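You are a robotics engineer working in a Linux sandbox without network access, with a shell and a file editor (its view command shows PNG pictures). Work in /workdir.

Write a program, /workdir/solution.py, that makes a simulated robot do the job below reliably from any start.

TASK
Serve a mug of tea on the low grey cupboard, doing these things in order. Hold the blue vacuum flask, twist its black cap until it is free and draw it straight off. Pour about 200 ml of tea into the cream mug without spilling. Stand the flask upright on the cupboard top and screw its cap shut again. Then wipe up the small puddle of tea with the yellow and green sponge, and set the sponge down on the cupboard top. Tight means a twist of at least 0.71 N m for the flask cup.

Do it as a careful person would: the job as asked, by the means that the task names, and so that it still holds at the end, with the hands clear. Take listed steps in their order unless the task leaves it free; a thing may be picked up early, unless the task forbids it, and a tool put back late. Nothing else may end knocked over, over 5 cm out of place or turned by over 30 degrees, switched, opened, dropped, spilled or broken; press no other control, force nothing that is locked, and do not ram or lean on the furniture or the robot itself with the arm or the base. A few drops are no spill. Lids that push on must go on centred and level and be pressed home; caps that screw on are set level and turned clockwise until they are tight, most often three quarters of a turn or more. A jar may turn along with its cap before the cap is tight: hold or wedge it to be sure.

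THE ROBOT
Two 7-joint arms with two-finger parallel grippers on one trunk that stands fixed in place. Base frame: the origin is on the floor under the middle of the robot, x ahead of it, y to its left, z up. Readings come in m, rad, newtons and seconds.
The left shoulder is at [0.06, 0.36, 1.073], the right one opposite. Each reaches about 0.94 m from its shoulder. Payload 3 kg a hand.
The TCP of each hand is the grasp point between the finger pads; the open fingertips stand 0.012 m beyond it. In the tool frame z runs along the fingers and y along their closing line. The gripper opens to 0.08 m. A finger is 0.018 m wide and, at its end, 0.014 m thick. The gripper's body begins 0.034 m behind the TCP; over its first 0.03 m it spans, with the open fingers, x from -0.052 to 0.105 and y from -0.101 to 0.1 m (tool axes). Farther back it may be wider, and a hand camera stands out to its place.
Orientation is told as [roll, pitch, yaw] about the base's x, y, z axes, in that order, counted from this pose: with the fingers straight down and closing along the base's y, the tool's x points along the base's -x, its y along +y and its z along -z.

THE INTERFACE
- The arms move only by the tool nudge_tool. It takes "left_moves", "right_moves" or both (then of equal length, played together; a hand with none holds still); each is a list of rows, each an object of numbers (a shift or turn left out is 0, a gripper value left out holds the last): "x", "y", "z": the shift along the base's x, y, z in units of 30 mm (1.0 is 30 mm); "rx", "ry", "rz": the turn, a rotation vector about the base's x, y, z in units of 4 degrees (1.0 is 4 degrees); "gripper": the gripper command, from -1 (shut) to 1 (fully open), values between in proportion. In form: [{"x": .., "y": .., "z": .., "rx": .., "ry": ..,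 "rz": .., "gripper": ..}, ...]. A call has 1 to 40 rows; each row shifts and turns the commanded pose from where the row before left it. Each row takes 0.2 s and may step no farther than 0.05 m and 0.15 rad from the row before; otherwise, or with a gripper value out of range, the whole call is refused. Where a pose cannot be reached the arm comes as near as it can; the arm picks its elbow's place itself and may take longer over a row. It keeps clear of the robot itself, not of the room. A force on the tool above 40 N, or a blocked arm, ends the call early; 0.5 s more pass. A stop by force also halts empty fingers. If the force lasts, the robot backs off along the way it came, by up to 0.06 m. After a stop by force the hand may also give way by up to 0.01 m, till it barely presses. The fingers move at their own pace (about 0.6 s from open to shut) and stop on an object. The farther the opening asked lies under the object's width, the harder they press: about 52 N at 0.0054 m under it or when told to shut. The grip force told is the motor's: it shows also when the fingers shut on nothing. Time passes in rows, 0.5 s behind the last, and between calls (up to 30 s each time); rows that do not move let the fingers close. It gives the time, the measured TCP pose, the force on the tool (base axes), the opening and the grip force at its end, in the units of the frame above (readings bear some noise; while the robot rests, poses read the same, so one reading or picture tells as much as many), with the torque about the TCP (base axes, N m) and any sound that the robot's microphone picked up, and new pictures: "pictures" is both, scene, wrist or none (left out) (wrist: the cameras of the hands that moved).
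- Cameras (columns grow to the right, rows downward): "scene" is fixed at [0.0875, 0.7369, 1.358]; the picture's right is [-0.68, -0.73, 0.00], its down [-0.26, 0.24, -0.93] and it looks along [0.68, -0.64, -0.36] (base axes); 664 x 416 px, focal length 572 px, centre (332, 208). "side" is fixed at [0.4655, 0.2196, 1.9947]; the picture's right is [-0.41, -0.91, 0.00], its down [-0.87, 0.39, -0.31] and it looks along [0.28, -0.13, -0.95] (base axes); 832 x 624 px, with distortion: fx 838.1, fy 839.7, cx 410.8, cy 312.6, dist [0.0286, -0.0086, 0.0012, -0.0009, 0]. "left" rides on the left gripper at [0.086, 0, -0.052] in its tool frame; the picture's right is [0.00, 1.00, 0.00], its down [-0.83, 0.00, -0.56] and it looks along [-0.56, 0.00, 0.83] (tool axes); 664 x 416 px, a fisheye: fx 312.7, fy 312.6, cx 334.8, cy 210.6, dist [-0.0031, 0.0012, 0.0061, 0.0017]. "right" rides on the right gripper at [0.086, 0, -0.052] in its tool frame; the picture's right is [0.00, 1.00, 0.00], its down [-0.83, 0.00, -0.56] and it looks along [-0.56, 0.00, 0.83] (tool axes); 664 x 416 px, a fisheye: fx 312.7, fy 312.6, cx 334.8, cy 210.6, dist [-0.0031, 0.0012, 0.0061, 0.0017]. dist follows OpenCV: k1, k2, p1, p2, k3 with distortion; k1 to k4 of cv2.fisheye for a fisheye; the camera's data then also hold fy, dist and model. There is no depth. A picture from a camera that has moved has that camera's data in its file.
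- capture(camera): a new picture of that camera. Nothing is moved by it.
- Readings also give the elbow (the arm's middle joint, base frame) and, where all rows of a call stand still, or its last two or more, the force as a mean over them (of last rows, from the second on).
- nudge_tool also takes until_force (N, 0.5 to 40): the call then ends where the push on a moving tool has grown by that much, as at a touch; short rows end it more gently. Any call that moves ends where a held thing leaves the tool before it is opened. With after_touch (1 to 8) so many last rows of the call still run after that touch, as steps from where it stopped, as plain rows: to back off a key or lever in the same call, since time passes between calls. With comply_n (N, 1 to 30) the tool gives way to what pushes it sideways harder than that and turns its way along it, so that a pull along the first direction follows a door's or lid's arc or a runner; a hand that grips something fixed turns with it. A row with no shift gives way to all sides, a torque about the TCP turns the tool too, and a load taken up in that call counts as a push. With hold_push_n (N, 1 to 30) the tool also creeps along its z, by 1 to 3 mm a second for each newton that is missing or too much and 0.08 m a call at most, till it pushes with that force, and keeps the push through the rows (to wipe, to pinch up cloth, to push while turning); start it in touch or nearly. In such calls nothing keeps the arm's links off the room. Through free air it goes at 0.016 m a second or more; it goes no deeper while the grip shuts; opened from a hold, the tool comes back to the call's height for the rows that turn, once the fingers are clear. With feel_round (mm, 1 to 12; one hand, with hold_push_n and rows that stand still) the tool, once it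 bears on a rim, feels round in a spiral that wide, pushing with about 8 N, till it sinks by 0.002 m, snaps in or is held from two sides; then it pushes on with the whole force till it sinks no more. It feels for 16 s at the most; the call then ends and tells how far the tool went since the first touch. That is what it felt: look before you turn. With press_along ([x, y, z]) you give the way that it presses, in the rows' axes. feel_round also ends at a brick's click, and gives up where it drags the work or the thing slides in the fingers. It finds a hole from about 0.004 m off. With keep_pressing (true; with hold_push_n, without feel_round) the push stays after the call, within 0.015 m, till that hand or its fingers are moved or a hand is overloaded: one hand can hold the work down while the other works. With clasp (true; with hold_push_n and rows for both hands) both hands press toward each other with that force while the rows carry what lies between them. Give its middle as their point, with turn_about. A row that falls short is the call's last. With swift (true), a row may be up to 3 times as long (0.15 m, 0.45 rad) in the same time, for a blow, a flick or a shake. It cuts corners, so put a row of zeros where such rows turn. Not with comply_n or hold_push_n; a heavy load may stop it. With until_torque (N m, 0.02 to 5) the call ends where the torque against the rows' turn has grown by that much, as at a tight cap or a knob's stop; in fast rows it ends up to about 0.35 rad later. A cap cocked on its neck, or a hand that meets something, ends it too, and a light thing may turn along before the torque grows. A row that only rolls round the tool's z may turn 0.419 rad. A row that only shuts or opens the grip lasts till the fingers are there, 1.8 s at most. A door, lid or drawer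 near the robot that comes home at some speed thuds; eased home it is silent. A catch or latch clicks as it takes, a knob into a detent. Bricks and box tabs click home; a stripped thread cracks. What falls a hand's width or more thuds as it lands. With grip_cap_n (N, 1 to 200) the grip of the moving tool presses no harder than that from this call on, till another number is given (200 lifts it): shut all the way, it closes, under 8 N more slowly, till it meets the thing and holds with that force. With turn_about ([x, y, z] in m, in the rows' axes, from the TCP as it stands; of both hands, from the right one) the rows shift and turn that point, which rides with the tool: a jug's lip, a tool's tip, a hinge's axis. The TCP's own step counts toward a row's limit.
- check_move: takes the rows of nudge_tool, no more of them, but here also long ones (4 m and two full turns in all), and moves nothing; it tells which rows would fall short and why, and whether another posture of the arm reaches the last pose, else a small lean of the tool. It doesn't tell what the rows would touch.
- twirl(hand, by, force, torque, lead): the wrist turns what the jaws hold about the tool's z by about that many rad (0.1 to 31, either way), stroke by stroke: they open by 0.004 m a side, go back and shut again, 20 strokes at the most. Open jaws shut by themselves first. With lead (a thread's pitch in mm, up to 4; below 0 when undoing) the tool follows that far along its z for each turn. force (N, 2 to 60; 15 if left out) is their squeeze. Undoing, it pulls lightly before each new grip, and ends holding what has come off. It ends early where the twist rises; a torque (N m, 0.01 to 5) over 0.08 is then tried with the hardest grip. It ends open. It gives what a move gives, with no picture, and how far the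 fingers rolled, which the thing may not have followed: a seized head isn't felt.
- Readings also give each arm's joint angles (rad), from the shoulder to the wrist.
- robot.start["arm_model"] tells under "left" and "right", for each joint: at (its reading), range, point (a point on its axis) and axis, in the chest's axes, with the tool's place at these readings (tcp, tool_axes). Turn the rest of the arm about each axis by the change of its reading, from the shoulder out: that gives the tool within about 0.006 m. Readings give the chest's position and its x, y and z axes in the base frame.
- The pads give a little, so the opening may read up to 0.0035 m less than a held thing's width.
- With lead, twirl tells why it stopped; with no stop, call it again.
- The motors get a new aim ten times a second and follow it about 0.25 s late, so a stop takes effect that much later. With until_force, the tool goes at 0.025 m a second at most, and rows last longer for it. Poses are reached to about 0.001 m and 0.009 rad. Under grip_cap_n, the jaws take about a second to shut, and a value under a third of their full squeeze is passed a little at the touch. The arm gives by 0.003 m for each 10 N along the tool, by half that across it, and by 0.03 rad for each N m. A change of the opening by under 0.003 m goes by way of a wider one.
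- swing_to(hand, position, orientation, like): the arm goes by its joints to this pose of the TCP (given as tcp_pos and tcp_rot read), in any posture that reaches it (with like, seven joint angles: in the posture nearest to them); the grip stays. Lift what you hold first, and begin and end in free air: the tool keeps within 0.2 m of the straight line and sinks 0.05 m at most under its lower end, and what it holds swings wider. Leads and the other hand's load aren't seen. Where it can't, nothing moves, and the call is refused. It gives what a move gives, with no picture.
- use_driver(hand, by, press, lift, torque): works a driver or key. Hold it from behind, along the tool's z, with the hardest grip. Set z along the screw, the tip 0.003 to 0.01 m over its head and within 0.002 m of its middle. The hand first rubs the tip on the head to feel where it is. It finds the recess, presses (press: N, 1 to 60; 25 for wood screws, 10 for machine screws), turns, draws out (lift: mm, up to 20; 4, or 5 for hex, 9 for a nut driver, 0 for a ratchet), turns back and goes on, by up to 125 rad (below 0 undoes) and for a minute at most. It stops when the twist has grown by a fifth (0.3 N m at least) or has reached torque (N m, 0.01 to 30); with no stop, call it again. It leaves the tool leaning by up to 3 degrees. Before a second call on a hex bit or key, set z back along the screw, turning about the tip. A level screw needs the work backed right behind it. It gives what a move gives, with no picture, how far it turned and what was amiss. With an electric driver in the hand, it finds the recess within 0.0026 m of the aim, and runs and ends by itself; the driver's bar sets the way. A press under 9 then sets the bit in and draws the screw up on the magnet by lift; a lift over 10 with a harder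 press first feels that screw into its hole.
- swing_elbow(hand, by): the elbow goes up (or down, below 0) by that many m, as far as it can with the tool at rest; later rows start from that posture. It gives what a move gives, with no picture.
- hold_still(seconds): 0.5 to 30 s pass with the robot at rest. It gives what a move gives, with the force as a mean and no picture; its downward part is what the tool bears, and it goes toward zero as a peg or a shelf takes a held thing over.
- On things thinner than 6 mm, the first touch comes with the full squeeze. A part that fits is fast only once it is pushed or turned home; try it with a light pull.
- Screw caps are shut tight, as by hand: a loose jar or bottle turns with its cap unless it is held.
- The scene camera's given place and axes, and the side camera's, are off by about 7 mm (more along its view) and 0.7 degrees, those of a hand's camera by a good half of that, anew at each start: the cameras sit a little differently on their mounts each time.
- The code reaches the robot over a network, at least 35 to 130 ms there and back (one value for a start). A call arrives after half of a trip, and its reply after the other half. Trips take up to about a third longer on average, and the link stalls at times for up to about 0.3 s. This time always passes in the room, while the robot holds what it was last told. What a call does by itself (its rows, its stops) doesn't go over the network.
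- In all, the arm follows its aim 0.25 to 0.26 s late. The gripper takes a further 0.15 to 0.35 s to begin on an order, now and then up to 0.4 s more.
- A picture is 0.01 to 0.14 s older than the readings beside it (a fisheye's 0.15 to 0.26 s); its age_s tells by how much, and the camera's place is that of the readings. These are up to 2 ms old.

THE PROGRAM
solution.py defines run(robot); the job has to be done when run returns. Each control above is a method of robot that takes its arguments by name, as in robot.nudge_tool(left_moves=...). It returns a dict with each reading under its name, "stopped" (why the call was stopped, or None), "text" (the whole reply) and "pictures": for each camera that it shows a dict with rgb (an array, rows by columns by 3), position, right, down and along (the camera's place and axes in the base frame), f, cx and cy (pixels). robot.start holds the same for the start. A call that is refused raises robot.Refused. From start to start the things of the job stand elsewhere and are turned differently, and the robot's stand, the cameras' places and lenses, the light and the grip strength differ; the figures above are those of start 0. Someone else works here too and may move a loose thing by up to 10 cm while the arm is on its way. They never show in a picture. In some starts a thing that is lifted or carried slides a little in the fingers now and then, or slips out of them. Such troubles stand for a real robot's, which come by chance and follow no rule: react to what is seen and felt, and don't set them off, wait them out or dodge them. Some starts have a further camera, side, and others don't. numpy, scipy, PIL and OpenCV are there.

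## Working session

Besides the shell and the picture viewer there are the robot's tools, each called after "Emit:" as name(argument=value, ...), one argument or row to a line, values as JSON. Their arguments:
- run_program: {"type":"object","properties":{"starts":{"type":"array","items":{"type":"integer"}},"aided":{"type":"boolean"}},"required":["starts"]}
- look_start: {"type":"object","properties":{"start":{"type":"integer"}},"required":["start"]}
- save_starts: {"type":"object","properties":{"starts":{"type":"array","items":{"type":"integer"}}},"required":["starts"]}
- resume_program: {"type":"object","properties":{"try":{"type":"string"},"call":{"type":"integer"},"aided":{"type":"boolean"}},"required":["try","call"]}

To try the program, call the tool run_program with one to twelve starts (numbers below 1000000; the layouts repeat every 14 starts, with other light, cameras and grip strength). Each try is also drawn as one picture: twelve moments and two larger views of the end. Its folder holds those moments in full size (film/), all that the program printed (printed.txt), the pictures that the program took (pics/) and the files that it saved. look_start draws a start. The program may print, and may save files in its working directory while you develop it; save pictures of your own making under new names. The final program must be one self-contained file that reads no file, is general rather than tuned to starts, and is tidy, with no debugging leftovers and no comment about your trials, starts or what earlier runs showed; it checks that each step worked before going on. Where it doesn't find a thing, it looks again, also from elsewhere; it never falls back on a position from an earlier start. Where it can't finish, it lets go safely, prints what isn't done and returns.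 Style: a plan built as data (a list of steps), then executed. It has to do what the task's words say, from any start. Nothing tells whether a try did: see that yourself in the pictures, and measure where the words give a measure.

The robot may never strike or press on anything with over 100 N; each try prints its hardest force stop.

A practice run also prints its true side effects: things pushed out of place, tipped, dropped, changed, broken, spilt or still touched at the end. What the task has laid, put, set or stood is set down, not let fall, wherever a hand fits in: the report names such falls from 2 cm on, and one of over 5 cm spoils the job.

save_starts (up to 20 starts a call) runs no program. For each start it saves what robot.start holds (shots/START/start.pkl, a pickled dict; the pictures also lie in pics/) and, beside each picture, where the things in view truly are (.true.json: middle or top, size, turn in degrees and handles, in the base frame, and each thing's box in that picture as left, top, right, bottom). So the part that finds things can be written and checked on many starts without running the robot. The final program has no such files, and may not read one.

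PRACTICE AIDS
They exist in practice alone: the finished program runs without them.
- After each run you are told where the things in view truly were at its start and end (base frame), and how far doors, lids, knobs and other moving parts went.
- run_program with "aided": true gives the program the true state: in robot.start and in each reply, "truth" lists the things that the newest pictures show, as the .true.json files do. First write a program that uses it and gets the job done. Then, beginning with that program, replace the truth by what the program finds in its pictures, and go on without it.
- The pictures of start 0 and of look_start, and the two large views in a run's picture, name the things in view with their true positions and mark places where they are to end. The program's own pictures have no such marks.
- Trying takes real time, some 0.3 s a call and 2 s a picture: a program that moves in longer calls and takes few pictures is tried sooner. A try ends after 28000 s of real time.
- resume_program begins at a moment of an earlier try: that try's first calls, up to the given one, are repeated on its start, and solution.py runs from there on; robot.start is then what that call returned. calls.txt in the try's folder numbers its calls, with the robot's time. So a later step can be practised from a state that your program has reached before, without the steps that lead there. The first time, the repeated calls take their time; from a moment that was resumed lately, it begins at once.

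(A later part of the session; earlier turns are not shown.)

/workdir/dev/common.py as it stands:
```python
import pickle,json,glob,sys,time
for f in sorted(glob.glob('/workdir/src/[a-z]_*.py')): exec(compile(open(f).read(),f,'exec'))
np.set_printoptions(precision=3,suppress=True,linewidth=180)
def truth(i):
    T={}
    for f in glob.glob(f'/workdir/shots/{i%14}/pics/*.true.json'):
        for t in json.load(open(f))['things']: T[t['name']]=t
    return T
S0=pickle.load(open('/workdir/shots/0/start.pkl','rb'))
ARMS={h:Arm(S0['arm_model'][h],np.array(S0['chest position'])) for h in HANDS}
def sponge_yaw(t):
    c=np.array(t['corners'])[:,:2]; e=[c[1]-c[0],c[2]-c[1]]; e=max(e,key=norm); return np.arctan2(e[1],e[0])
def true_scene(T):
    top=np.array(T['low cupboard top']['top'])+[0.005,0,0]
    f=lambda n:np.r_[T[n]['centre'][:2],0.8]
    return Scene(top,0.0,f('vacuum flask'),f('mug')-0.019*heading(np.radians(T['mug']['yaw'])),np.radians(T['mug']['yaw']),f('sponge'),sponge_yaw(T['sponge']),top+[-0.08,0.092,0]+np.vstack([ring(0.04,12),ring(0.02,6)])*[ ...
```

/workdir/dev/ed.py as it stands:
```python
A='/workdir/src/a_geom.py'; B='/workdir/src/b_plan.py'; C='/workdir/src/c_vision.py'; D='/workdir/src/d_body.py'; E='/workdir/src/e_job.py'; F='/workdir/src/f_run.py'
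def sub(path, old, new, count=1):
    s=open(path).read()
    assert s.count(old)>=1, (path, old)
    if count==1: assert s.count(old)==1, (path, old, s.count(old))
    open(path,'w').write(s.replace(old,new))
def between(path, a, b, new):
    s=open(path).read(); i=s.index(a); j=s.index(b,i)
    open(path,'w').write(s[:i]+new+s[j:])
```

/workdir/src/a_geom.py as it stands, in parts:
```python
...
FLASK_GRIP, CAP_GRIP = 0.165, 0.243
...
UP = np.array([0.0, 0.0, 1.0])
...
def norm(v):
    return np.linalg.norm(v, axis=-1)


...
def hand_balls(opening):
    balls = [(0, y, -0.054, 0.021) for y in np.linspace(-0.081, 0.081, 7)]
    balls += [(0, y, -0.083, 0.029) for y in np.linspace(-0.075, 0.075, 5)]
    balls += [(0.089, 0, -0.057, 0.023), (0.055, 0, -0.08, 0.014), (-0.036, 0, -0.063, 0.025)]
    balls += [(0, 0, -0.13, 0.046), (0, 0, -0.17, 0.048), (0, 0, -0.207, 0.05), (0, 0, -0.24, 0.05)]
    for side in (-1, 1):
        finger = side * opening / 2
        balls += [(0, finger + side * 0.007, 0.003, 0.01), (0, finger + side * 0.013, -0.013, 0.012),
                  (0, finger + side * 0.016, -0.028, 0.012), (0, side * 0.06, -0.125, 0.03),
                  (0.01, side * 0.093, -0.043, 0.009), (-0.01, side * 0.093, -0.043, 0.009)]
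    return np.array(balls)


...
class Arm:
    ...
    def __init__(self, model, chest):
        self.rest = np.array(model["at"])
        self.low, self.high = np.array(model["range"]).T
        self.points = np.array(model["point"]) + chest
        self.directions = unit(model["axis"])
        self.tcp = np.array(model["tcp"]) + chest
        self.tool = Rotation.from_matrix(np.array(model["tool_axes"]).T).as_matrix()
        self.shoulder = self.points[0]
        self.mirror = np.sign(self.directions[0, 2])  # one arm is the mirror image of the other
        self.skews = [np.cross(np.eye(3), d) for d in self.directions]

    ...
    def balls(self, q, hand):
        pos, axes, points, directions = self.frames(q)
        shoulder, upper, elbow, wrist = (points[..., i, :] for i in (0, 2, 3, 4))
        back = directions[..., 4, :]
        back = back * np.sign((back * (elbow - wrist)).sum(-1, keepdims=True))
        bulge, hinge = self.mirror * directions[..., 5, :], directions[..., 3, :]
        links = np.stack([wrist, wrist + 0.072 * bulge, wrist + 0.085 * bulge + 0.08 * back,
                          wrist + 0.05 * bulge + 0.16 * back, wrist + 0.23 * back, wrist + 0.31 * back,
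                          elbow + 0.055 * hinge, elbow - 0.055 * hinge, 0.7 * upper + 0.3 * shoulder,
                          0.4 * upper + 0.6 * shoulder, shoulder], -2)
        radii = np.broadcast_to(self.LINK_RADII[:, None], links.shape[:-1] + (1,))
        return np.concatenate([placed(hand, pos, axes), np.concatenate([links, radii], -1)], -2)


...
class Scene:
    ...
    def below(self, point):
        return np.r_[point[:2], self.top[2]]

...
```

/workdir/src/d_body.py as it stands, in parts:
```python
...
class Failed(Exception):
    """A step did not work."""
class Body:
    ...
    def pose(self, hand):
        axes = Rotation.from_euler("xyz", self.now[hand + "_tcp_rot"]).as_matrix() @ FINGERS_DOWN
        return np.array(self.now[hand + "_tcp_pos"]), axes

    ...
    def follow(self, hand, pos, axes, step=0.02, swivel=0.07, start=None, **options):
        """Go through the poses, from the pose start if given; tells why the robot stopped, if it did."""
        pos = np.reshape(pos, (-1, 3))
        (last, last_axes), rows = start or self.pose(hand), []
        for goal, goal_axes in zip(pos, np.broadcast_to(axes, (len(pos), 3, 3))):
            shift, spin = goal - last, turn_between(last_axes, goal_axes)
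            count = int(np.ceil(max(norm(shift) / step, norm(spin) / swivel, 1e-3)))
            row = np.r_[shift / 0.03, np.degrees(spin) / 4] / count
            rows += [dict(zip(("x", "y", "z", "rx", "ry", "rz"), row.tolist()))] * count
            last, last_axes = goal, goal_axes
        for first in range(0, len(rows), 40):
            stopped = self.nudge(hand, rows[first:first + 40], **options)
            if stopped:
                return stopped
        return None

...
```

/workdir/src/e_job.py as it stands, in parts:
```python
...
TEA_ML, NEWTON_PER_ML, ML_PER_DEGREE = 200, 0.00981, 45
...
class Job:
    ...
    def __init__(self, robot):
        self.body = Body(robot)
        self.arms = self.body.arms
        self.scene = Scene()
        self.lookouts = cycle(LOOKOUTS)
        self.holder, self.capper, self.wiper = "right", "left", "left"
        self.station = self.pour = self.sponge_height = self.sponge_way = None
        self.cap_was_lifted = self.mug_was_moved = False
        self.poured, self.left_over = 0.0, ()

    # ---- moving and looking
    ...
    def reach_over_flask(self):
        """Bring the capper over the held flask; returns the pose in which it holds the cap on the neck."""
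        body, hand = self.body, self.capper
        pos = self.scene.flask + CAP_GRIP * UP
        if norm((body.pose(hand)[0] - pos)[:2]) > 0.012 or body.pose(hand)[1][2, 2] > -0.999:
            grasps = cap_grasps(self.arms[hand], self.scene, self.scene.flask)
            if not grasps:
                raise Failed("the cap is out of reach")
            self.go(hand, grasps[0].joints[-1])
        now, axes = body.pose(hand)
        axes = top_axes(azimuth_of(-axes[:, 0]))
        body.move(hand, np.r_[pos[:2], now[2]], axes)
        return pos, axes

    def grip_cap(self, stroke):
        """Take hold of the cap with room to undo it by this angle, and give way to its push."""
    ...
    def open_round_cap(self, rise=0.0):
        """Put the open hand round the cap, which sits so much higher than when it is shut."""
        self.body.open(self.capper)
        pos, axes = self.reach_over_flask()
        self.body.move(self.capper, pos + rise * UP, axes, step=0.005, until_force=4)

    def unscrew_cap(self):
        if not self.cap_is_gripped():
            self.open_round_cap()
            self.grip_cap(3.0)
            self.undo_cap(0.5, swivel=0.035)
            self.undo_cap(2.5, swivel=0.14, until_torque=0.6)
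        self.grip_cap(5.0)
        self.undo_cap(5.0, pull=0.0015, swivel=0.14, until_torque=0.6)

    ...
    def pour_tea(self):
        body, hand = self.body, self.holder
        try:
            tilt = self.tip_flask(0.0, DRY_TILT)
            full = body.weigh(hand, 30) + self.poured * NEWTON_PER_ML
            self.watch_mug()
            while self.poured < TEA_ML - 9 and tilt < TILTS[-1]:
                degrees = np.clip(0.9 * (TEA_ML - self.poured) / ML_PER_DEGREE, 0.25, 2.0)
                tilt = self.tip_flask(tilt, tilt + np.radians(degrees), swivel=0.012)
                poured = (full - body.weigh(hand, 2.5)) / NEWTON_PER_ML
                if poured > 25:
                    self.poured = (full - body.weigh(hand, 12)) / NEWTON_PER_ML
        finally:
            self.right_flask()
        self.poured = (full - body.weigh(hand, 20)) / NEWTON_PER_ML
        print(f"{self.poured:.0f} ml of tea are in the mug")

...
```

View /workdir/z.png

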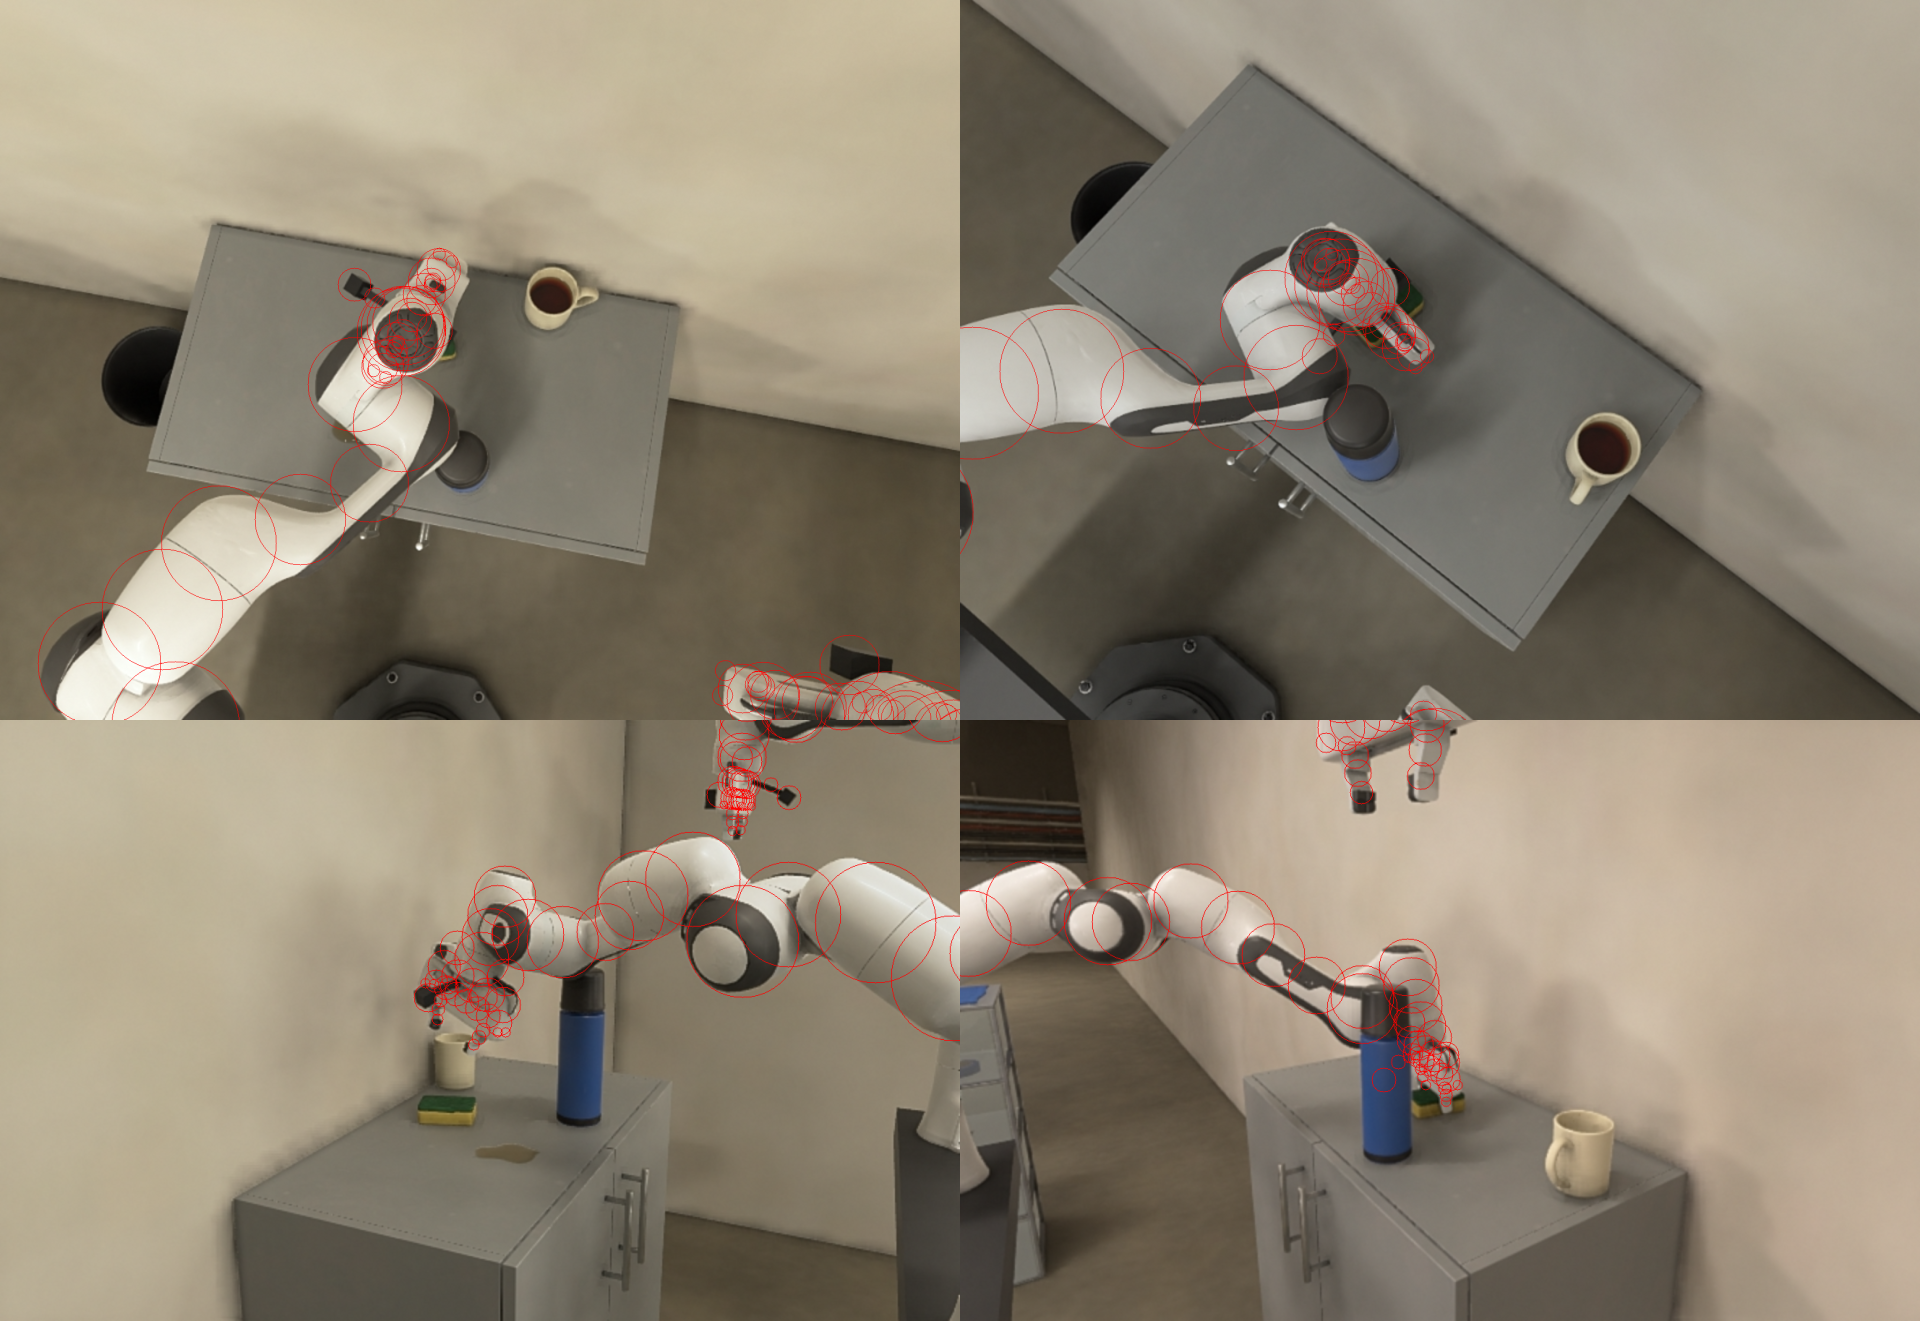

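```bash
cd /workdir; for d in runs/017_* runs/020_*; do echo "## $d"; grep -E "refine_flask|close_on_fla.*vacuum @|^== (set the cap on|let go of the flask)|seat_cap|twirl" $d/log.txt | sed -E 's/ stopped.*//; s/ F\[[^]]*\]//; s/ Tz[-0-9.]*//; s/ j-?[0-9.]+//' | awk '/refine/{printf "  R %s", substr($0,index($0,"err")); next} /close_on/{print "  =>", $5, substr($0,index($0,"] w")+2); next} /seat_cap/{n++; next} /twirl/{print "  seat calls",n; n=0}' ; echo; done 2>&1 | cut -c1-170 | head -130
```

```text
## runs/017_start151
  R err [-1  1  0] 0.61  R err [-2  1  0] 0.61  R err [-2  1  0] 0.51  => l w72.3 vacuum @[39  1  5] t0
  R err [-2  1  0] 0.52  => l w71.5 vacuum @[37  0  5] t0
  seat calls 3
  R err [-1  0  0] 0.63
## runs/017_start4
  R err [-1  1  1] 0.59  R err [0 1 1] 0.60  R err [0 1 1] 0.46  => r w72.2 vacuum @[39 -1  3] t0
  R err [-1  2  1] 0.46  => r w71.8 vacuum @[40  0  2] t0
  R err [-1  1  1] 0.44  => r w71.7 vacuum @[38  0  2] t0
  R err [-1  1  1] 0.48  => r w71.6 vacuum @[39 -1  2] t0
  seat calls 1
  R err [0 1 1] 0.58
## runs/017_start5
  R err [-1  1  0] 0.62  R err [-1  1  0] 0.59  R err [-1  2  0] 0.48  => r w73.4 vacuum @[40  0  2] t0
  R err [1 3 0] 0.50  => r w72.8 vacuum @[40  0  2] t0
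  R err [0 2 0] 0.48  => r w73.0 vacuum @[39  0  2] t0
  seat calls 1
  R err [0 2 0] 0.62
## runs/017_start6
  R err [-2  2  1] 0.56  R err [-2  2  1] 0.60  R err [-2  2  1] 0.50  => l w72.8 vacuum @[40  0  4] t0
  R err [-2  2  1] 0.50  => l w72.3 vacuum @[39  0  5] t0
  seat calls 3
  R err [-2  3  1] 0.59
## runs/017_start7
  R err [-1  1  1] 0.60  R err [-1  0  1] 0.59  R err [-1  1  1] 0.47  => r w72.0 vacuum @[40  0  2] t0
  R err [-2  0  1] 0.50  => r w71.5 vacuum @[42  0  3] t0
  seat calls 1
  R err [-2  0  1] 0.59
## runs/017_start9
  R err [-1  1 -2] 0.65  R err [-1  1 -2] 0.65  R err [-1  1 -2] 0.57  => l w73.0 vacuum @[35  0  4] t0
  R err [ 0  2 -2] 0.46  => l w73.0 vacuum @[37  0  5] t0
  R err [ 0  2 -2] 0.49  => l w72.6 vacuum @[37  0  5] t0
  seat calls 1
  R err [ 0  2 -2] 0.56
## runs/020_start206
  R err [-1  0  0] 0.62  R err [-1  0  0] 0.62  R err [-2  0  0] 0.51  => r w71.5 vacuum @[38  0  2] t0
  R err [-1  0  0] 0.54  => r w71.5 vacuum @[38  0  3] t0
  R err [-2  0  0] 0.53  => r w71.7 vacuum @[39  0  5] t0
  R err [-2  1  0] 0.55  => r w71.4 vacuum @[38 -1  2] t0
  seat calls 1
  R err [-2  0  0] 0.63
## runs/020_start208
  R err [0 1 0] 0.62  R err [0 1 0] 0.62  R err [-1  1  0] 0.53  => r w72.6 vacuum @[38  0  2] t0
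  R err [0 1 0] 0.51  => r w72.6 vacuum @[39  0  2] t0
  R err [0 1 0] 0.54  => r w71.7 vacuum @[39  0  3] t0
  seat calls 1
  R err [0 1 0] 0.64
## runs/020_start209
  R err [ 2 -1  1] 0.69  R err [ 1 -1  1] 0.69  R err [2 0 1] 0.61  => r w72.7 vacuum @[39  1  3] t0
  R err [2 0 1] 0.66  => r w73.0 vacuum @[39  0  2] t0
  R err [1 0 1] 0.66  => r w72.8 vacuum @[40  0  2] t0
  seat calls 1
  R err [2 0 1] 0.74
## runs/020_start211
  R err [-1  0 -3] 0.59  R err [-1  0 -3] 0.60  R err [ 0  1 -3] 0.52  => r w72.4 vacuum @[35  0  2] t0
  R err [-1  1 -3] 0.48  => r w72.6 vacuum @[36  0  2] t0
  R err [ 0  0 -3] 0.47  => r w71.5 vacuum @[36  0  3] t0
  seat calls 1
  R err [-1  1 -3] 0.59
## runs/020_start213
  R err [ 0  0 -1] 0.60  R err [ 0  0 -1] 0.61  R err [ 0  1 -1] 0.50  => r w72.9 vacuum @[38  0  2] t0
  R err [ 1  0 -1] 0.51  => r w73.1 vacuum @[38  0  3] t0
  R err [ 0  0 -1] 0.54  => r w73.1 vacuum @[37  0  3] t0
  seat calls 3
  R err [ 0 -1 -1] 0.63
## runs/020_start218
  R err [-2  2  0] 0.68  R err [-3  1  0] 0.69  R err [-3  2  0] 0.60  => l w72.4 vacuum @[37  0  6] t0
  R err [-2  2  0] 0.57  => l w72.4 vacuum @[39  0  5] t0
  R err [-3  2  0] 0.57  => l w72.4 vacuum @[38  0  6] t1
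  seat calls 3
  R err [-2  2  0] 0.66
## runs/020_start221
  R err [ 1  2 -3] 0.62  R err [ 1  2 -3] 0.63  R err [ 1  2 -3] 0.53  => l w72.5 vacuum @[35  0  5] t0
  R err [ 1  2 -3] 0.54  => l w71.5 vacuum @[34  0  4] t0
  seat calls 1
  R err [ 1  2 -3] 0.61
## runs/020_start224
  R err [-1  2 -4] 0.62  R err [-1  2 -4] 0.65  R err [-1  2 -4] 0.52  => l w73.1 vacuum @[35  0  5] t0
  R err [-1  1 -4] 0.53  => l w72.5 vacuum @[35  0  4] t0
  R err [-1  2 -4] 0.53  => l w72.6 vacuum @[35  0  6] t0
  seat calls 3
  R err [-2  2 -4] 0.65
## runs/020_start226
  R err [ 0  1 -1] 0.61  R err [ 0  0 -1] 0.61  R err [ 0  1 -1] 0.49  => r w72.8 vacuum @[37  0  2] t0
  R err [ 1  0 -1] 0.50  => r w72.9 vacuum @[37  0  2] t0
  R err [ 1  0 -1] 0.49  => r w72.5 vacuum @[38  0  4] t0
  seat calls 1
  R err [ 0  0 -1] 0.61
## runs/020_start228
  R err [-1  0  0] 0.61  R err [-1  0  0] 0.62  R err [-1  1  0] 0.49  => r w72.2 vacuum @[40  0  2] t0
  R err [-1  0  0] 0.52  => r w72.3 vacuum @[39 -1  2] t0
  R err [-1  1  0] 0.51  => r w72.3 vacuum @[38  0  3] t0
  seat calls 1
  R err [-1  0  0] 0.60
## runs/020_start229
  R err [ 0  0 -1] 0.61  R err [ 0  0 -1] 0.63  R err [ 0  0 -1] 0.46  => r w72.9 vacuum @[39  0  3] t0
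  R err [-1  1 -1] 0.48  => r w73.0 vacuum @[37 -1  2] t0
  R err [-1  0 -1] 0.52  => r w73.0 vacuum @[36  0  4] t0
  R err [-1  1 -1] 0.51  => r w73.1 vacuum @[38 -1  5] t0
  R err [ 0  1 -1] 0.47  => r w71.6 vacuum @[38  0  2] t0
  seat calls 1
  R err [-1  0 -1] 0.63
## runs/020_start233
  R err [-1  0  0] 0.65  R err [-1  0  0] 0.65  R err [-1  0  0] 0.57  => l w72.6 vacuum @[38  0  3] t0
  R err [0 0 0] 0.43  => l w73.1 vacuum @[39  0  3] t0
  R err [-1  0  0] 0.41  => l w72.1 vacuum @[39  0  2] t0
  seat calls 3
  R err [0 1 0] 0.55
```

```bash
cd /workdir; for s in 229 226; do sed -n '/== pour the tea/,/== stand the flask upright/p' runs/020_start$s/log.txt | sed -E 's/ l \[.*//' | cut -c1-150; done
```

```text
== pour the tea
125 204s guide_flask nudge r [ 0.626 -0.232  0.976] j-1.6 w73.0 F[-0.4  0.2 -7.2] Tz-0.03 vacuum @[38 -1  2] t48
126 234s pour_tea hold_ r [ 0.626 -0.232  0.976] j-1.6 w73.0 F[-0.01  0.   -7.12] Tz0.04 vacuum @[38 -1  2] t48
    find_mug [ 0.717 -0.201  0.799] err [-2  3 -1] 0.87
129 237s guide_flask nudge r [ 0.625 -0.232  0.976] j-1.6 w73.0 F[-0.1  0.  -7.3] Tz0.03 vacuum @[38  0  2] t50
130 240s pour_tea hold_ r [ 0.625 -0.232  0.976] j-1.6 w73.0 F[-0.01  0.13 -7.1 ] Tz0.03 vacuum @[38  0  3] t50
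131 241s guide_flask nudge r [ 0.624 -0.233  0.978] j-1.6 w73.0 F[ 0.7  0.3 -8.2] Tz0.01 vacuum @[38  0  3] t52
132 244s pour_tea hold_ r [ 0.624 -0.233  0.978] j-1.6 w73.0 F[ 0.01 -0.19 -7.17] Tz0.01 vacuum @[38 -1  3] t52
133 246s guide_flask nudge r [ 0.623 -0.233  0.977] j-1.5 w73.0 F[ 0.3  0.5 -7. ] Tz0.01 vacuum @[38  0  3] t54
134 249s pour_tea hold_ r [ 0.623 -0.233  0.977] j-1.5 w73.0 F[ 0.11  0.01 -7.1 ] Tz0.01 vacuum @[38  0  3] t54
135 250s guide_flask nudge r [ 0.621 -0.234  0.979] j-1.5 w73.0 F[-0.1  0.3 -6.7] Tz0.03 vacuum @[38 -1  3] t56
136 253s pour_tea hold_ r [ 0.621 -0.234  0.979] j-1.5 w73.0 F[-0.01  0.04 -7.15] Tz0.0 vacuum @[38 -1  3] t56
137 254s guide_flask nudge r [ 0.622 -0.234  0.97 ] j-1.5 w73.0 F[ 0.   0.5 -7.8] Tz-0.03 vacuum @[38  0  2] t58
138 257s pour_tea hold_ r [ 0.622 -0.234  0.97 ] j-1.5 w73.0 F[-0.09  0.07 -7.2 ] Tz0.02 vacuum @[38  0  3] t58
139 258s guide_flask nudge r [ 0.622 -0.235  0.963] j-1.4 w73.0 F[ 0.3  0.7 -7.2] Tz0.01 vacuum @[37  0  2] t60
140 261s pour_tea hold_ r [ 0.622 -0.235  0.963] j-1.4 w73.0 F[ 0.14  0.   -7.02] Tz-0.01 vacuum @[37  0  2] t60
141 263s guide_flask nudge r [ 0.619 -0.234  0.955] j-1.4 w73.0 F[-0.3 -0.2 -7.6] Tz0.01 vacuum @[38  0  3] t62
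142 266s pour_tea hold_ r [ 0.619 -0.234  0.955] j-1.4 w73.0 F[ 0.14  0.15 -7.05] Tz-0.01 vacuum @[38  0  3] t62
143 267s guide_flask nudge r [ 0.619 -0.235  0.946] j-1.4 w73.0 F[ 0.1  0.2 -7.8] Tz-0.01 vacuum @[38  0  3] t64
144 270s pour_tea hold_ r [ 0.619 -0.235  0.946] j-1.4 w73.0 F[ 0.    0.05 -7.1 ] Tz-0.01 vacuum @[38  0  3] t64
145 271s guide_flask nudge r [ 0.618 -0.236  0.938] j-1.4 w73.0 F[-0.1  0.1 -7. ] Tz0.02 vacuum @[38  0  3] t66
146 274s pour_tea hold_ r [ 0.618 -0.236  0.938] j-1.4 w73.0 F[-0.06  0.03 -7.11] Tz0.01 vacuum @[38  0  3] t66
147 275s guide_flask nudge r [ 0.618 -0.235  0.932] j-1.3 w73.0 F[-0.8  0.4 -6.8] Tz0.01 vacuum @[38  0  3] t68
148 278s pour_tea hold_ r [ 0.618 -0.235  0.932] j-1.3 w73.0 F[-0.09 -0.02 -7.29] Tz0.01 vacuum @[37  0  3] t68
149 280s guide_flask nudge r [ 0.618 -0.234  0.924] j-1.3 w73.0 F[ 0.3 -0.2 -7.5] Tz0.01 vacuum @[37  0  2] t70
150 283s pour_tea hold_ r [ 0.618 -0.234  0.924] j-1.3 w73.0 F[ 0.05  0.16 -7.11] Tz-0.03 vacuum @[37  0  2] t70
151 284s guide_flask nudge r [ 0.619 -0.235  0.917] j-1.3 w73.0 F[-0.4  0.  -6.7] Tz0.0 vacuum @[38  0  3] t72
152 287s pour_tea hold_ r [ 0.619 -0.235  0.917] j-1.3 w73.0 F[ 0.01  0.16 -6.97] Tz0.0 vacuum @[38  0  3] t72
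153 288s guide_flask nudge r [ 0.618 -0.234  0.92 ] j-1.3 w73.0 F[ 0.4  0.1 -7.5] Tz-0.02 vacuum @[38  0  3] t74
154 291s pour_tea hold_ r [ 0.618 -0.234  0.919] j-1.3 w73.0 F[-0.02  0.01 -7.  ] Tz-0.03 vacuum @[38  0  3] t74
155 292s guide_flask nudge r [ 0.619 -0.234  0.922] j-1.2 w73.0 F[ 0.6 -0.3 -7.1] Tz0.01 vacuum @[38  0  3] t76
156 296s pour_tea hold_ r [ 0.619 -0.234  0.923] j-1.2 w73.0 F[-0.01  0.04 -7.16] Tz0.0 vacuum @[38  0  3] t76
157 297s guide_flask nudge r [ 0.619 -0.234  0.924] j-1.2 w73.0 F[ 0.9 -0.3 -7.9] Tz-0.01 vacuum @[38  0  3] t78
158 300s pour_tea hold_ r [ 0.619 -0.234  0.924] j-1.2 w73.0 F[ 0.06 -0.02 -7.27] Tz-0.07 vacuum @[38  0  3] t78
159 301s guide_flask nudge r [ 0.619 -0.234  0.927] j-1.1 w73.0 F[ 0.1 -0.3 -7.6] Tz0.01 vacuum @[38  0  3] t80
160 304s pour_tea hold_ r [ 0.619 -0.234  0.927] j-1.1 w73.0 F[-0.05  0.24 -7.07] Tz-0.03 vacuum @[38  0  3] t80
161 305s guide_flask nudge r [ 0.62  -0.234  0.93 ] j-1.1 w73.0 F[-0.2 -0.3 -6.7] Tz-0.01 vacuum @[38  0  3] t82
162 308s pour_tea hold_ r [ 0.62  -0.234  0.93 ] j-1.1 w73.0 F[ 0.06  0.08 -7.08] Tz0.01 vacuum @[38  0  3] t82
163 309s guide_flask nudge r [ 0.621 -0.234  0.933] j-1.1 w73.0 F[ 0.  -1.2 -6.6] Tz0.0 vacuum @[38  0  3] t84
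164 312s pour_tea hold_ r [ 0.621 -0.234  0.933] j-1.1 w73.0 F[ 0.01  0.07 -6.55] Tz-0.01 vacuum @[38  0  3] t84
165 325s pour_tea hold_ r [ 0.621 -0.234  0.933] j-1.1 w73.0 F[-0.02 -0.02 -6.31] Tz-0.02 vacuum @[38  0  3] t84
166 326s guide_flask nudge r [ 0.62  -0.233  0.935] j-1.0 w73.0 F[-0.2 -0.7 -6.1] Tz0.0 vacuum @[38  0  2] t86
167 329s pour_tea hold_ r [ 0.62  -0.233  0.935] j-1.0 w73.1 F[ 0.    0.   -5.95] Tz-0.01 vacuum @[38  0  2] t86
168 342s pour_tea hold_ r [ 0.62  -0.233  0.935] j-1.0 w73.1 F[ 0.    0.   -5.48] Tz0.01 vacuum @[38  0  2] t86
169 343s guide_flask nudge r [ 0.62  -0.233  0.935] j-1.0 w73.1 F[-0.5  0.  -4.9] Tz0.02 vacuum @[38 -1  2] t86
170 346s pour_tea hold_ r [ 0.621 -0.234  0.935] j-1.0 w73.1 F[ 0.14  0.14 -5.35] Tz-0.03 vacuum @[38 -1  2] t86
171 358s pour_tea hold_ r [ 0.621 -0.233  0.935] j-1.0 w73.1 F[ 0.02  0.01 -5.34] Tz0.0 vacuum @[38 -1  2] t86
172 359s guide_flask nudge r [ 0.621 -0.234  0.935] j-1.0 w73.1 F[ 0.5 -0.5 -5.2] Tz0.02 vacuum @[38  0  3] t87
173 362s pour_tea hold_ r [ 0.621 -0.234  0.935] j-1.0 w73.1 F[ 0.11  0.   -5.5 ] Tz-0.01 vacuum @[38  0  2] t87
174 375s pour_tea hold_ r [ 0.621 -0.234  0.935] j-1.0 w73.1 F[-0.05 -0.01 -5.34] Tz0.03 vacuum @[38  0  2] t87
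175 376s guide_flask nudge r [ 0.621 -0.234  0.935] j-1.0 w73.1 F[ 0.6  0.1 -4.8] Tz-0.03 vacuum @[38  0  3] t87
176 378s pour_tea hold_ r [ 0.621 -0.233  0.935] j-1.0 w73.1 F[ 0.09 -0.15 -5.12] Tz0.03 vacuum @[38  0  2] t87
177 391s pour_tea hold_ r [ 0.621 -0.233  0.935] j-1.0 w73.1 F[ 0.01 -0.02 -5.03] Tz-0.04 vacuum @[38  0  2] t87
178 394s right_flask nudge r [ 0.621 -0.234  0.936] j-1.1 w73.1 F[ 0.1  0.7 -5.4] Tz0.03 vacuum @[38  0  3] t78
179 399s right_flask nudge r [ 0.616 -0.234  0.999] j-2.4 w73.1 F[ 0.4 -0.4 -4.8] Tz-0.01 vacuum @[38  0  3] t0
180 419s pour_tea hold_ r [ 0.616 -0.234  0.999] j-2.4 w73.1 F[ 0.05  0.02 -4.88] Tz-0.01 vacuum @[38  0  3] t0
>>> 228 ml of tea are in the mug
== stand the flask upright
== pour the tea
96 171s guide_flask nudge r [ 0.829 -0.149  0.975] j-1.4 w72.7 F[-0.7  0.8 -6.5] Tz0.0 vacuum @[37  0  2] t48
97 202s pour_tea hold_ r [ 0.829 -0.15   0.975] j-1.4 w72.7 F[-0.07  0.   -7.11] Tz-0.04 vacuum @[37  0  2] t48
    find_mug [ 0.919 -0.167  0.799] err [ 3  7 -1] 1.00
100 205s guide_flask nudge r [ 0.829 -0.149  0.977] j-1.4 w72.7 F[ 0.2  0.4 -6.5] Tz0.0 vacuum @[37  0  2] t50
101 208s pour_tea hold_ r [ 0.829 -0.149  0.977] j-1.4 w72.7 F[-0.15 -0.15 -6.98] Tz0.02 vacuum @[38  0  2] t50
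102 209s guide_flask nudge r [ 0.827 -0.149  0.978] j-1.4 w72.7 F[-0.3 -0.8 -7.2] Tz0.01 vacuum @[37  0  2] t52
103 212s pour_tea hold_ r [ 0.827 -0.149  0.978] j-1.4 w72.7 F[ 0.04 -0.04 -7.24] Tz-0.02 vacuum @[37  0  2] t52
104 214s guide_flask nudge r [ 0.826 -0.149  0.978] j-1.3 w72.7 F[ 0.8 -0.2 -6.6] Tz0.05 vacuum @[38  0  2] t54
105 217s pour_tea hold_ r [ 0.826 -0.149  0.978] j-1.3 w72.7 F[-0.08 -0.15 -7.08] Tz-0.02 vacuum @[38  0  2] t54
106 218s guide_flask nudge r [ 0.825 -0.15   0.978] j-1.3 w72.7 F[ 0.1 -1.  -8. ] Tz-0.03 vacuum @[37  0  2] t55
107 221s pour_tea hold_ r [ 0.825 -0.15   0.978] j-1.3 w72.7 F[-0.04  0.   -7.25] Tz0.02 vacuum @[37  0  2] t55
108 222s guide_flask nudge r [ 0.824 -0.148  0.97 ] j-1.3 w72.7 F[-1.  -0.2 -6.2] Tz0.0 vacuum @[37  0  2] t58
109 225s pour_tea hold_ r [ 0.825 -0.149  0.97 ] j-1.3 w72.7 F[-0.07  0.05 -7.17] Tz-0.01 vacuum @[37  0  2] t58
110 227s guide_flask nudge r [ 0.823 -0.148  0.961] j-1.3 w72.7 F[ 0.  -0.3 -7.3] Tz-0.01 vacuum @[37 -1  2] t60
111 230s pour_tea hold_ r [ 0.823 -0.148  0.961] j-1.3 w72.7 F[-0.04  0.03 -7.11] Tz-0.01 vacuum @[37  0  2] t60
112 231s guide_flask nudge r [ 0.824 -0.149  0.953] j-1.2 w72.7 F[-0.7 -0.6 -7.3] Tz0.04 vacuum @[37  0  2] t61
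113 234s pour_tea hold_ r [ 0.824 -0.149  0.953] j-1.2 w72.7 F[ 0.04 -0.03 -7.08] Tz0.02 vacuum @[37  0  2] t62
114 235s guide_flask nudge r [ 0.824 -0.147  0.945] j-1.2 w72.7 F[ 0.4 -0.5 -7.3] Tz0.01 vacuum @[37  0  2] t63
115 238s pour_tea hold_ r [ 0.824 -0.147  0.945] j-1.2 w72.7 F[ 0.01  0.05 -7.09] Tz0.02 vacuum @[37  0  2] t63
116 240s guide_flask nudge r [ 0.823 -0.147  0.938] j-1.2 w72.7 F[ 0.   0.4 -6.8] Tz-0.02 vacuum @[38  0  2] t66
117 243s pour_tea hold_ r [ 0.823 -0.147  0.938] j-1.2 w72.7 F[ 0.06  0.07 -7.14] Tz0.01 vacuum @[38  0  2] t66
118 244s guide_flask nudge r [ 0.822 -0.147  0.932] j-1.2 w72.7 F[ 0.3  0.3 -6.5] Tz0.04 vacuum @[37  0  2] t67
119 247s pour_tea hold_ r [ 0.822 -0.147  0.931] j-1.2 w72.7 F[ 0.    0.1  -7.25] Tz-0.03 vacuum @[37  0  2] t67
120 248s guide_flask nudge r [ 0.823 -0.147  0.925] j-1.1 w72.7 F[ 0.  -0.3 -7.4] Tz0.02 vacuum @[37  0  2] t69
121 251s pour_tea hold_ r [ 0.822 -0.148  0.925] j-1.1 w72.7 F[ 0.17  0.08 -6.96] Tz-0.05 vacuum @[37  0  1] t69
122 252s guide_flask nudge r [ 0.822 -0.147  0.919] j-1.1 w72.7 F[-0.2 -0.4 -6.4] Tz0.01 vacuum @[38  0  2] t72
123 256s pour_tea hold_ r [ 0.822 -0.147  0.918] j-1.1 w72.7 F[-0.05  0.01 -7.16] Tz-0.02 vacuum @[38  0  2] t72
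124 257s guide_flask nudge r [ 0.822 -0.148  0.92 ] j-1.1 w72.7 F[ 0.4  0.7 -6.9] Tz0.01 vacuum @[37  0  2] t73
125 260s pour_tea hold_ r [ 0.822 -0.148  0.92 ] j-1.1 w72.7 F[-0.04 -0.15 -7.12] Tz0.02 vacuum @[37  0  2] t73
126 261s guide_flask nudge r [ 0.821 -0.147  0.922] j-1.0 w72.7 F[-0.2 -0.8 -6.8] Tz0.01 vacuum @[37  0  2] t75
127 264s pour_tea hold_ r [ 0.821 -0.147  0.922] j-1.0 w72.7 F[ 0.05  0.11 -7.01] Tz0.0 vacuum @[37  0  2] t75
128 266s guide_flask nudge r [ 0.822 -0.147  0.923] j-1.0 w72.7 F[ 0.1 -1.1 -7.6] Tz-0.02 vacuum @[37  0  2] t78
129 269s pour_tea hold_ r [ 0.822 -0.147  0.924] j-1.0 w72.7 F[ 0.    0.06 -7.08] Tz0.0 vacuum @[37  0  2] t78
130 270s guide_flask nudge r [ 0.823 -0.147  0.926] j-0.9 w72.7 F[-0.3  0.2 -8.3] Tz-0.01 vacuum @[37  0  2] t79
131 273s pour_tea hold_ r [ 0.822 -0.146  0.926] j-0.9 w72.7 F[ 0.06 -0.08 -7.22] Tz-0.01 vacuum @[38  0  2] t80
132 274s guide_flask nudge r [ 0.823 -0.147  0.93 ] j-0.9 w72.7 F[ 0.2 -0.5 -7.5] Tz0.02 vacuum @[37  0  2] t82
133 277s pour_tea hold_ r [ 0.823 -0.147  0.929] j-0.9 w72.7 F[-0.08 -0.06 -7.13] Tz0.02 vacuum @[37  0  2] t82
134 279s guide_flask nudge r [ 0.823 -0.147  0.933] j-0.9 w72.7 F[ 0.1 -0.3 -6.5] Tz0.0 vacuum @[37  0  2] t83
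135 282s pour_tea hold_ r [ 0.823 -0.147  0.933] j-0.9 w72.7 F[-0.15  0.06 -6.68] Tz0.01 vacuum @[37  0  2] t84
136 294s pour_tea hold_ r [ 0.823 -0.147  0.933] j-0.9 w72.7 F[ 0.02  0.05 -6.2 ] Tz0.0 vacuum @[37  0  2] t84
137 296s guide_flask nudge r [ 0.825 -0.148  0.934] j-0.8 w72.7 F[ 0.5  0.3 -5.6] Tz0.03 vacuum @[37  0  2] t86
138 299s pour_tea hold_ r [ 0.825 -0.148  0.934] j-0.8 w72.7 F[-0.15  0.1  -5.95] Tz0.0 vacuum @[38  0  2] t86
139 311s pour_tea hold_ r [ 0.825 -0.148  0.934] j-0.8 w72.7 F[ 0.01  0.04 -5.53] Tz-0.02 vacuum @[38  0  2] t86
140 312s guide_flask nudge r [ 0.825 -0.148  0.935] j-0.8 w72.7 F[-0.1  0.5 -5.6] Tz-0.05 vacuum @[37  0  2] t86
141 315s pour_tea hold_ r [ 0.825 -0.148  0.935] j-0.8 w72.7 F[-0.08  0.05 -5.46] Tz-0.04 vacuum @[37 -1  2] t86
142 328s pour_tea hold_ r [ 0.825 -0.148  0.935] j-0.8 w72.7 F[-0.03 -0.06 -5.3 ] Tz-0.01 vacuum @[37 -1  2] t86
143 329s guide_flask nudge r [ 0.824 -0.147  0.935] j-0.8 w72.7 F[ 0.4 -0.4 -5.5] Tz0.01 vacuum @[37  0  2] t87
144 332s pour_tea hold_ r [ 0.824 -0.147  0.935] j-0.8 w72.7 F[-0.05  0.01 -5.29] Tz0.02 vacuum @[37  0  2] t87
145 345s pour_tea hold_ r [ 0.824 -0.147  0.935] j-0.8 w72.7 F[-0.03  0.02 -5.27] Tz-0.01 vacuum @[37  0  2] t87
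146 345s guide_flask nudge r [ 0.824 -0.147  0.935] j-0.8 w72.7 F[ 0.9  0.3 -4.9] Tz0.02 vacuum @[37  0  2] t87
147 349s pour_tea hold_ r [ 0.824 -0.147  0.935] j-0.8 w72.7 F[ 0.04  0.12 -5.17] Tz-0.02 vacuum @[37  0  2] t87
148 361s pour_tea hold_ r [ 0.824 -0.147  0.935] j-0.8 w72.7 F[-0.02  0.07 -5.27] Tz-0.01 vacuum @[37  0  2] t87
149 362s guide_flask nudge r [ 0.824 -0.147  0.935] j-0.8 w72.7 F[-0.5  0.  -5.3] Tz-0.03 vacuum @[37  0  2] t87
150 365s pour_tea hold_ r [ 0.824 -0.147  0.935] j-0.8 w72.6 F[-0.2  -0.02 -5.15] Tz0.04 vacuum @[37  0  2] t87
151 378s pour_tea hold_ r [ 0.824 -0.147  0.935] j-0.8 w72.6 F[-0.02 -0.04 -5.09] Tz0.0 vacuum @[37  0  2] t87
152 381s right_flask nudge r [ 0.822 -0.149  0.935] j-1.0 w72.6 F[-0.6 -0.1 -5.1] Tz0.03 vacuum @[38  0  2] t78
153 385s right_flask nudge r [ 0.818 -0.149  0.999] j-2.3 w72.6 F[ 0.3 -0.3 -5.1] Tz-0.01 vacuum @[37  0  2] t1
154 406s pour_tea hold_ r [ 0.818 -0.149  0.999] j-2.3 w72.6 F[-0.03  0.05 -4.96] Tz-0.03 vacuum @[38  0  2] t1
>>> 219 ml of tea are in the mug
== stand the flask upright
```

```bash
cd /workdir/dev; python - <<'EOF'
from ed import *
sub(A,"    balls += [(0.089, 0, -0.057, 0.023), (0.055, 0, -0.08, 0.014), (-0.036, 0, -0.063, 0.025)]\n",
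      "    balls += [(0.089, 0, -0.057, 0.023), (0.055, 0, -0.08, 0.014)]\n    balls += [(-0.034, y, -0.063, 0.023) for y in (-0.015, 0.015)]\n")
sub(A,'''        self.skews = [''','''        self.margin = 0.006  # the arm picks its elbow's place itself
        self.skews = [''')
sub(A,"np.broadcast_to(self.LINK_RADII[:, None], links","np.broadcast_to(self.LINK_RADII[:, None] + self.margin, links")
sub(D,'''        if stopped:
            raise Failed(f"the {hand} arm was stopped ({stopped})")''','''        if stopped:
            self.arms[hand].margin += 0.015
            raise Failed(f"the {hand} arm was stopped ({stopped})")''')
sub(E,'''        self.poured, self.left_over = 0.0, ()
''','''        self.neck_offset = np.zeros(3)  # where the cap was felt to be, from where the holder has the flask
        self.poured, self.left_over = 0.0, ()
''')
sub(E,'''        pos = self.scene.flask + CAP_GRIP * UP
        if norm((body''','''        pos = self.scene.flask + self.neck_offset + CAP_GRIP * UP
        if norm((body''')
sub(E,'''            self.open_round_cap()
            self.grip_cap(3.0)
''','''            self.open_round_cap()
            self.grip_cap(0.0)  # two grips at a right angle centre the hand on the cap
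            self.grip_cap(3.0)
            self.neck_offset = self.scene.below(self.body.pose(self.capper)[0]) - self.scene.flask
''')
sub(E,"while self.poured < TEA_ML - 9 and","while self.poured < TEA_ML - 14 and")
EOF
cat p7.py; (time python p7.py 1 3 0 1 2 3 4 5 6 > o1.txt 2>&1) 2>&1 | grep real & python p7.py 1 3 7 8 9 10 11 12 13 > o2.txt 2>&1; wait; cat o1.txt o2.txt
```

```text
exec(open('common.py').read())
rng=np.random.default_rng(int(sys.argv[1]))
for i in map(int,sys.argv[3:]):
    out=[]; t=time.process_time()
    for k in range(int(sys.argv[2])):
        tr=true_scene(truth(i)); sc=tr; n=lambda s:np.r_[rng.normal(size=2)*s,0]; z=rng.normal()*.005*UP+[-.003,0,0]
        sc=replace(sc,top=sc.top+z+n(.004)+[-.005,0,0],top_yaw=rng.normal()*.008,flask=sc.flask+z+n(.002),mug=sc.mug+z+n(.003),handle=sc.handle+rng.normal()*.06,sponge=sc.sponge+z+n(.003),puddle=sc.puddle+z+n(.003))
        st=plan_station(sc,ARMS)
        if not st: out.append('NONE'); continue
        arm=ARMS[st.holder]; tag=''
        tr=replace(tr,top=tr.top+n(.004)+[-.005,0,0],mug=tr.mug+n(.002),sponge=tr.sponge+n(.002))
        q,_=arm.solve(st.grasp.joints[0],*holding(tr.flask,azimuth_of(st.grasp.axes[0][:,2])),8)
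        spot=tr.flask
        if norm((tr.flask-st.spot)[:2])>0.016 or abs(wrap(azimuth_of(st.grasp.axes[0][:,2])-st.azimuth))>0.1:
            p=plan_stand(tr,ARMS,st,q)
            if not p: out.append('NOSTAND'); continue
            if np.ptp(p.pos[:,2])>0.06: tag+='H1'
            q=p.joints[-1]; spot=p.pos[-1]+p.axes[-1]@HELD_FOOT
            if norm((spot-st.spot)[:2])>0.01: tag+='alt'
        tr=replace(tr,flask=spot)
        if not cap_grasps(ARMS[OTHER[st.holder]],tr,spot): tag+='NOCAP'
        pour=plan_pour(arm,tr,q,tilts(arm,tr)[:10])
        if not pour: out.append('NOPOUR'); continue
        if (pour.carry.pos[:,2].max()>1.04): tag+='H2'
        p=plan_stand(replace(tr,flask=None),ARMS,replace(st,spot=spot),pour.tilt.joints[0])
        if not p: out.append('NOBACK'); continue
        if (p.pos[:,2].max()>1.04): tag+='H3'
        tr=replace(tr,flask=p.pos[-1]+p.axes[-1]@HELD_FOOT+n(.003))
        w=plan_sponge(tr,ARMS)
        if not w: tag+='NOSPONGE'
        elif np.ptp(plan_wipe(ARMS[w[1]],tr,w[2].joints[0],w[2].pos[0],w[2].axes[0])[0].pos[:,2])>0.05: tag+='hs'
        out.append(f'{st.holder[0]}({st.spot[0]:.2f},{st.spot[1]:.2f}){st.cost:.1f}{tag}')
    print(i,*out,f'{(time.process_time()-t)/len(out):.0f}s',flush=True)
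real	1m3.509s
0 l(0.77,-0.25)5.7 l(0.72,-0.24)5.1 l(0.71,-0.25)4.5 3s
1 r(0.64,-0.08)4.4 r(0.64,-0.10)4.3 r(0.64,-0.08)4.3 3s
2 r(0.64,-0.10)3.7 r(0.64,-0.11)3.7 r(0.64,-0.10)3.7 3s
3 r(0.64,-0.05)4.7 r(0.64,-0.05)4.7 r(0.64,-0.06)4.6 3s
4 r(0.69,-0.05)3.5 r(0.69,-0.00)3.6 r(0.69,-0.03)3.5 2s
5 r(0.67,0.28)7.7 r(0.67,0.29)7.7 r(0.64,-0.08)7.9 3s
6 l(0.63,-0.13)1.9 l(0.63,-0.13)1.9 l(0.63,-0.13)1.9 3s
7 r(0.63,-0.08)2.0 r(0.63,-0.08)1.8 r(0.63,-0.08)1.8 4s
8 l(0.77,-0.13)7.0 l(0.74,-0.08)6.9 l(0.74,-0.08)7.3 4s
9 l(0.72,-0.00)5.6 l(0.69,-0.01)5.6 l(0.72,-0.00)5.6 3s
10 r(0.64,-0.02)3.5 r(0.65,-0.01)3.3 r(0.64,-0.03)3.6 3s
11 l(0.73,-0.11)2.5 l(0.73,-0.12)2.4 l(0.73,-0.12)2.4 3s
12 r(0.64,0.00)3.0 r(0.65,-0.03)3.0 r(0.65,-0.05)3.0 3s
13 r(0.65,-0.10)5.5 r(0.64,-0.13)5.6 r(0.64,-0.10)5.2 3s
```

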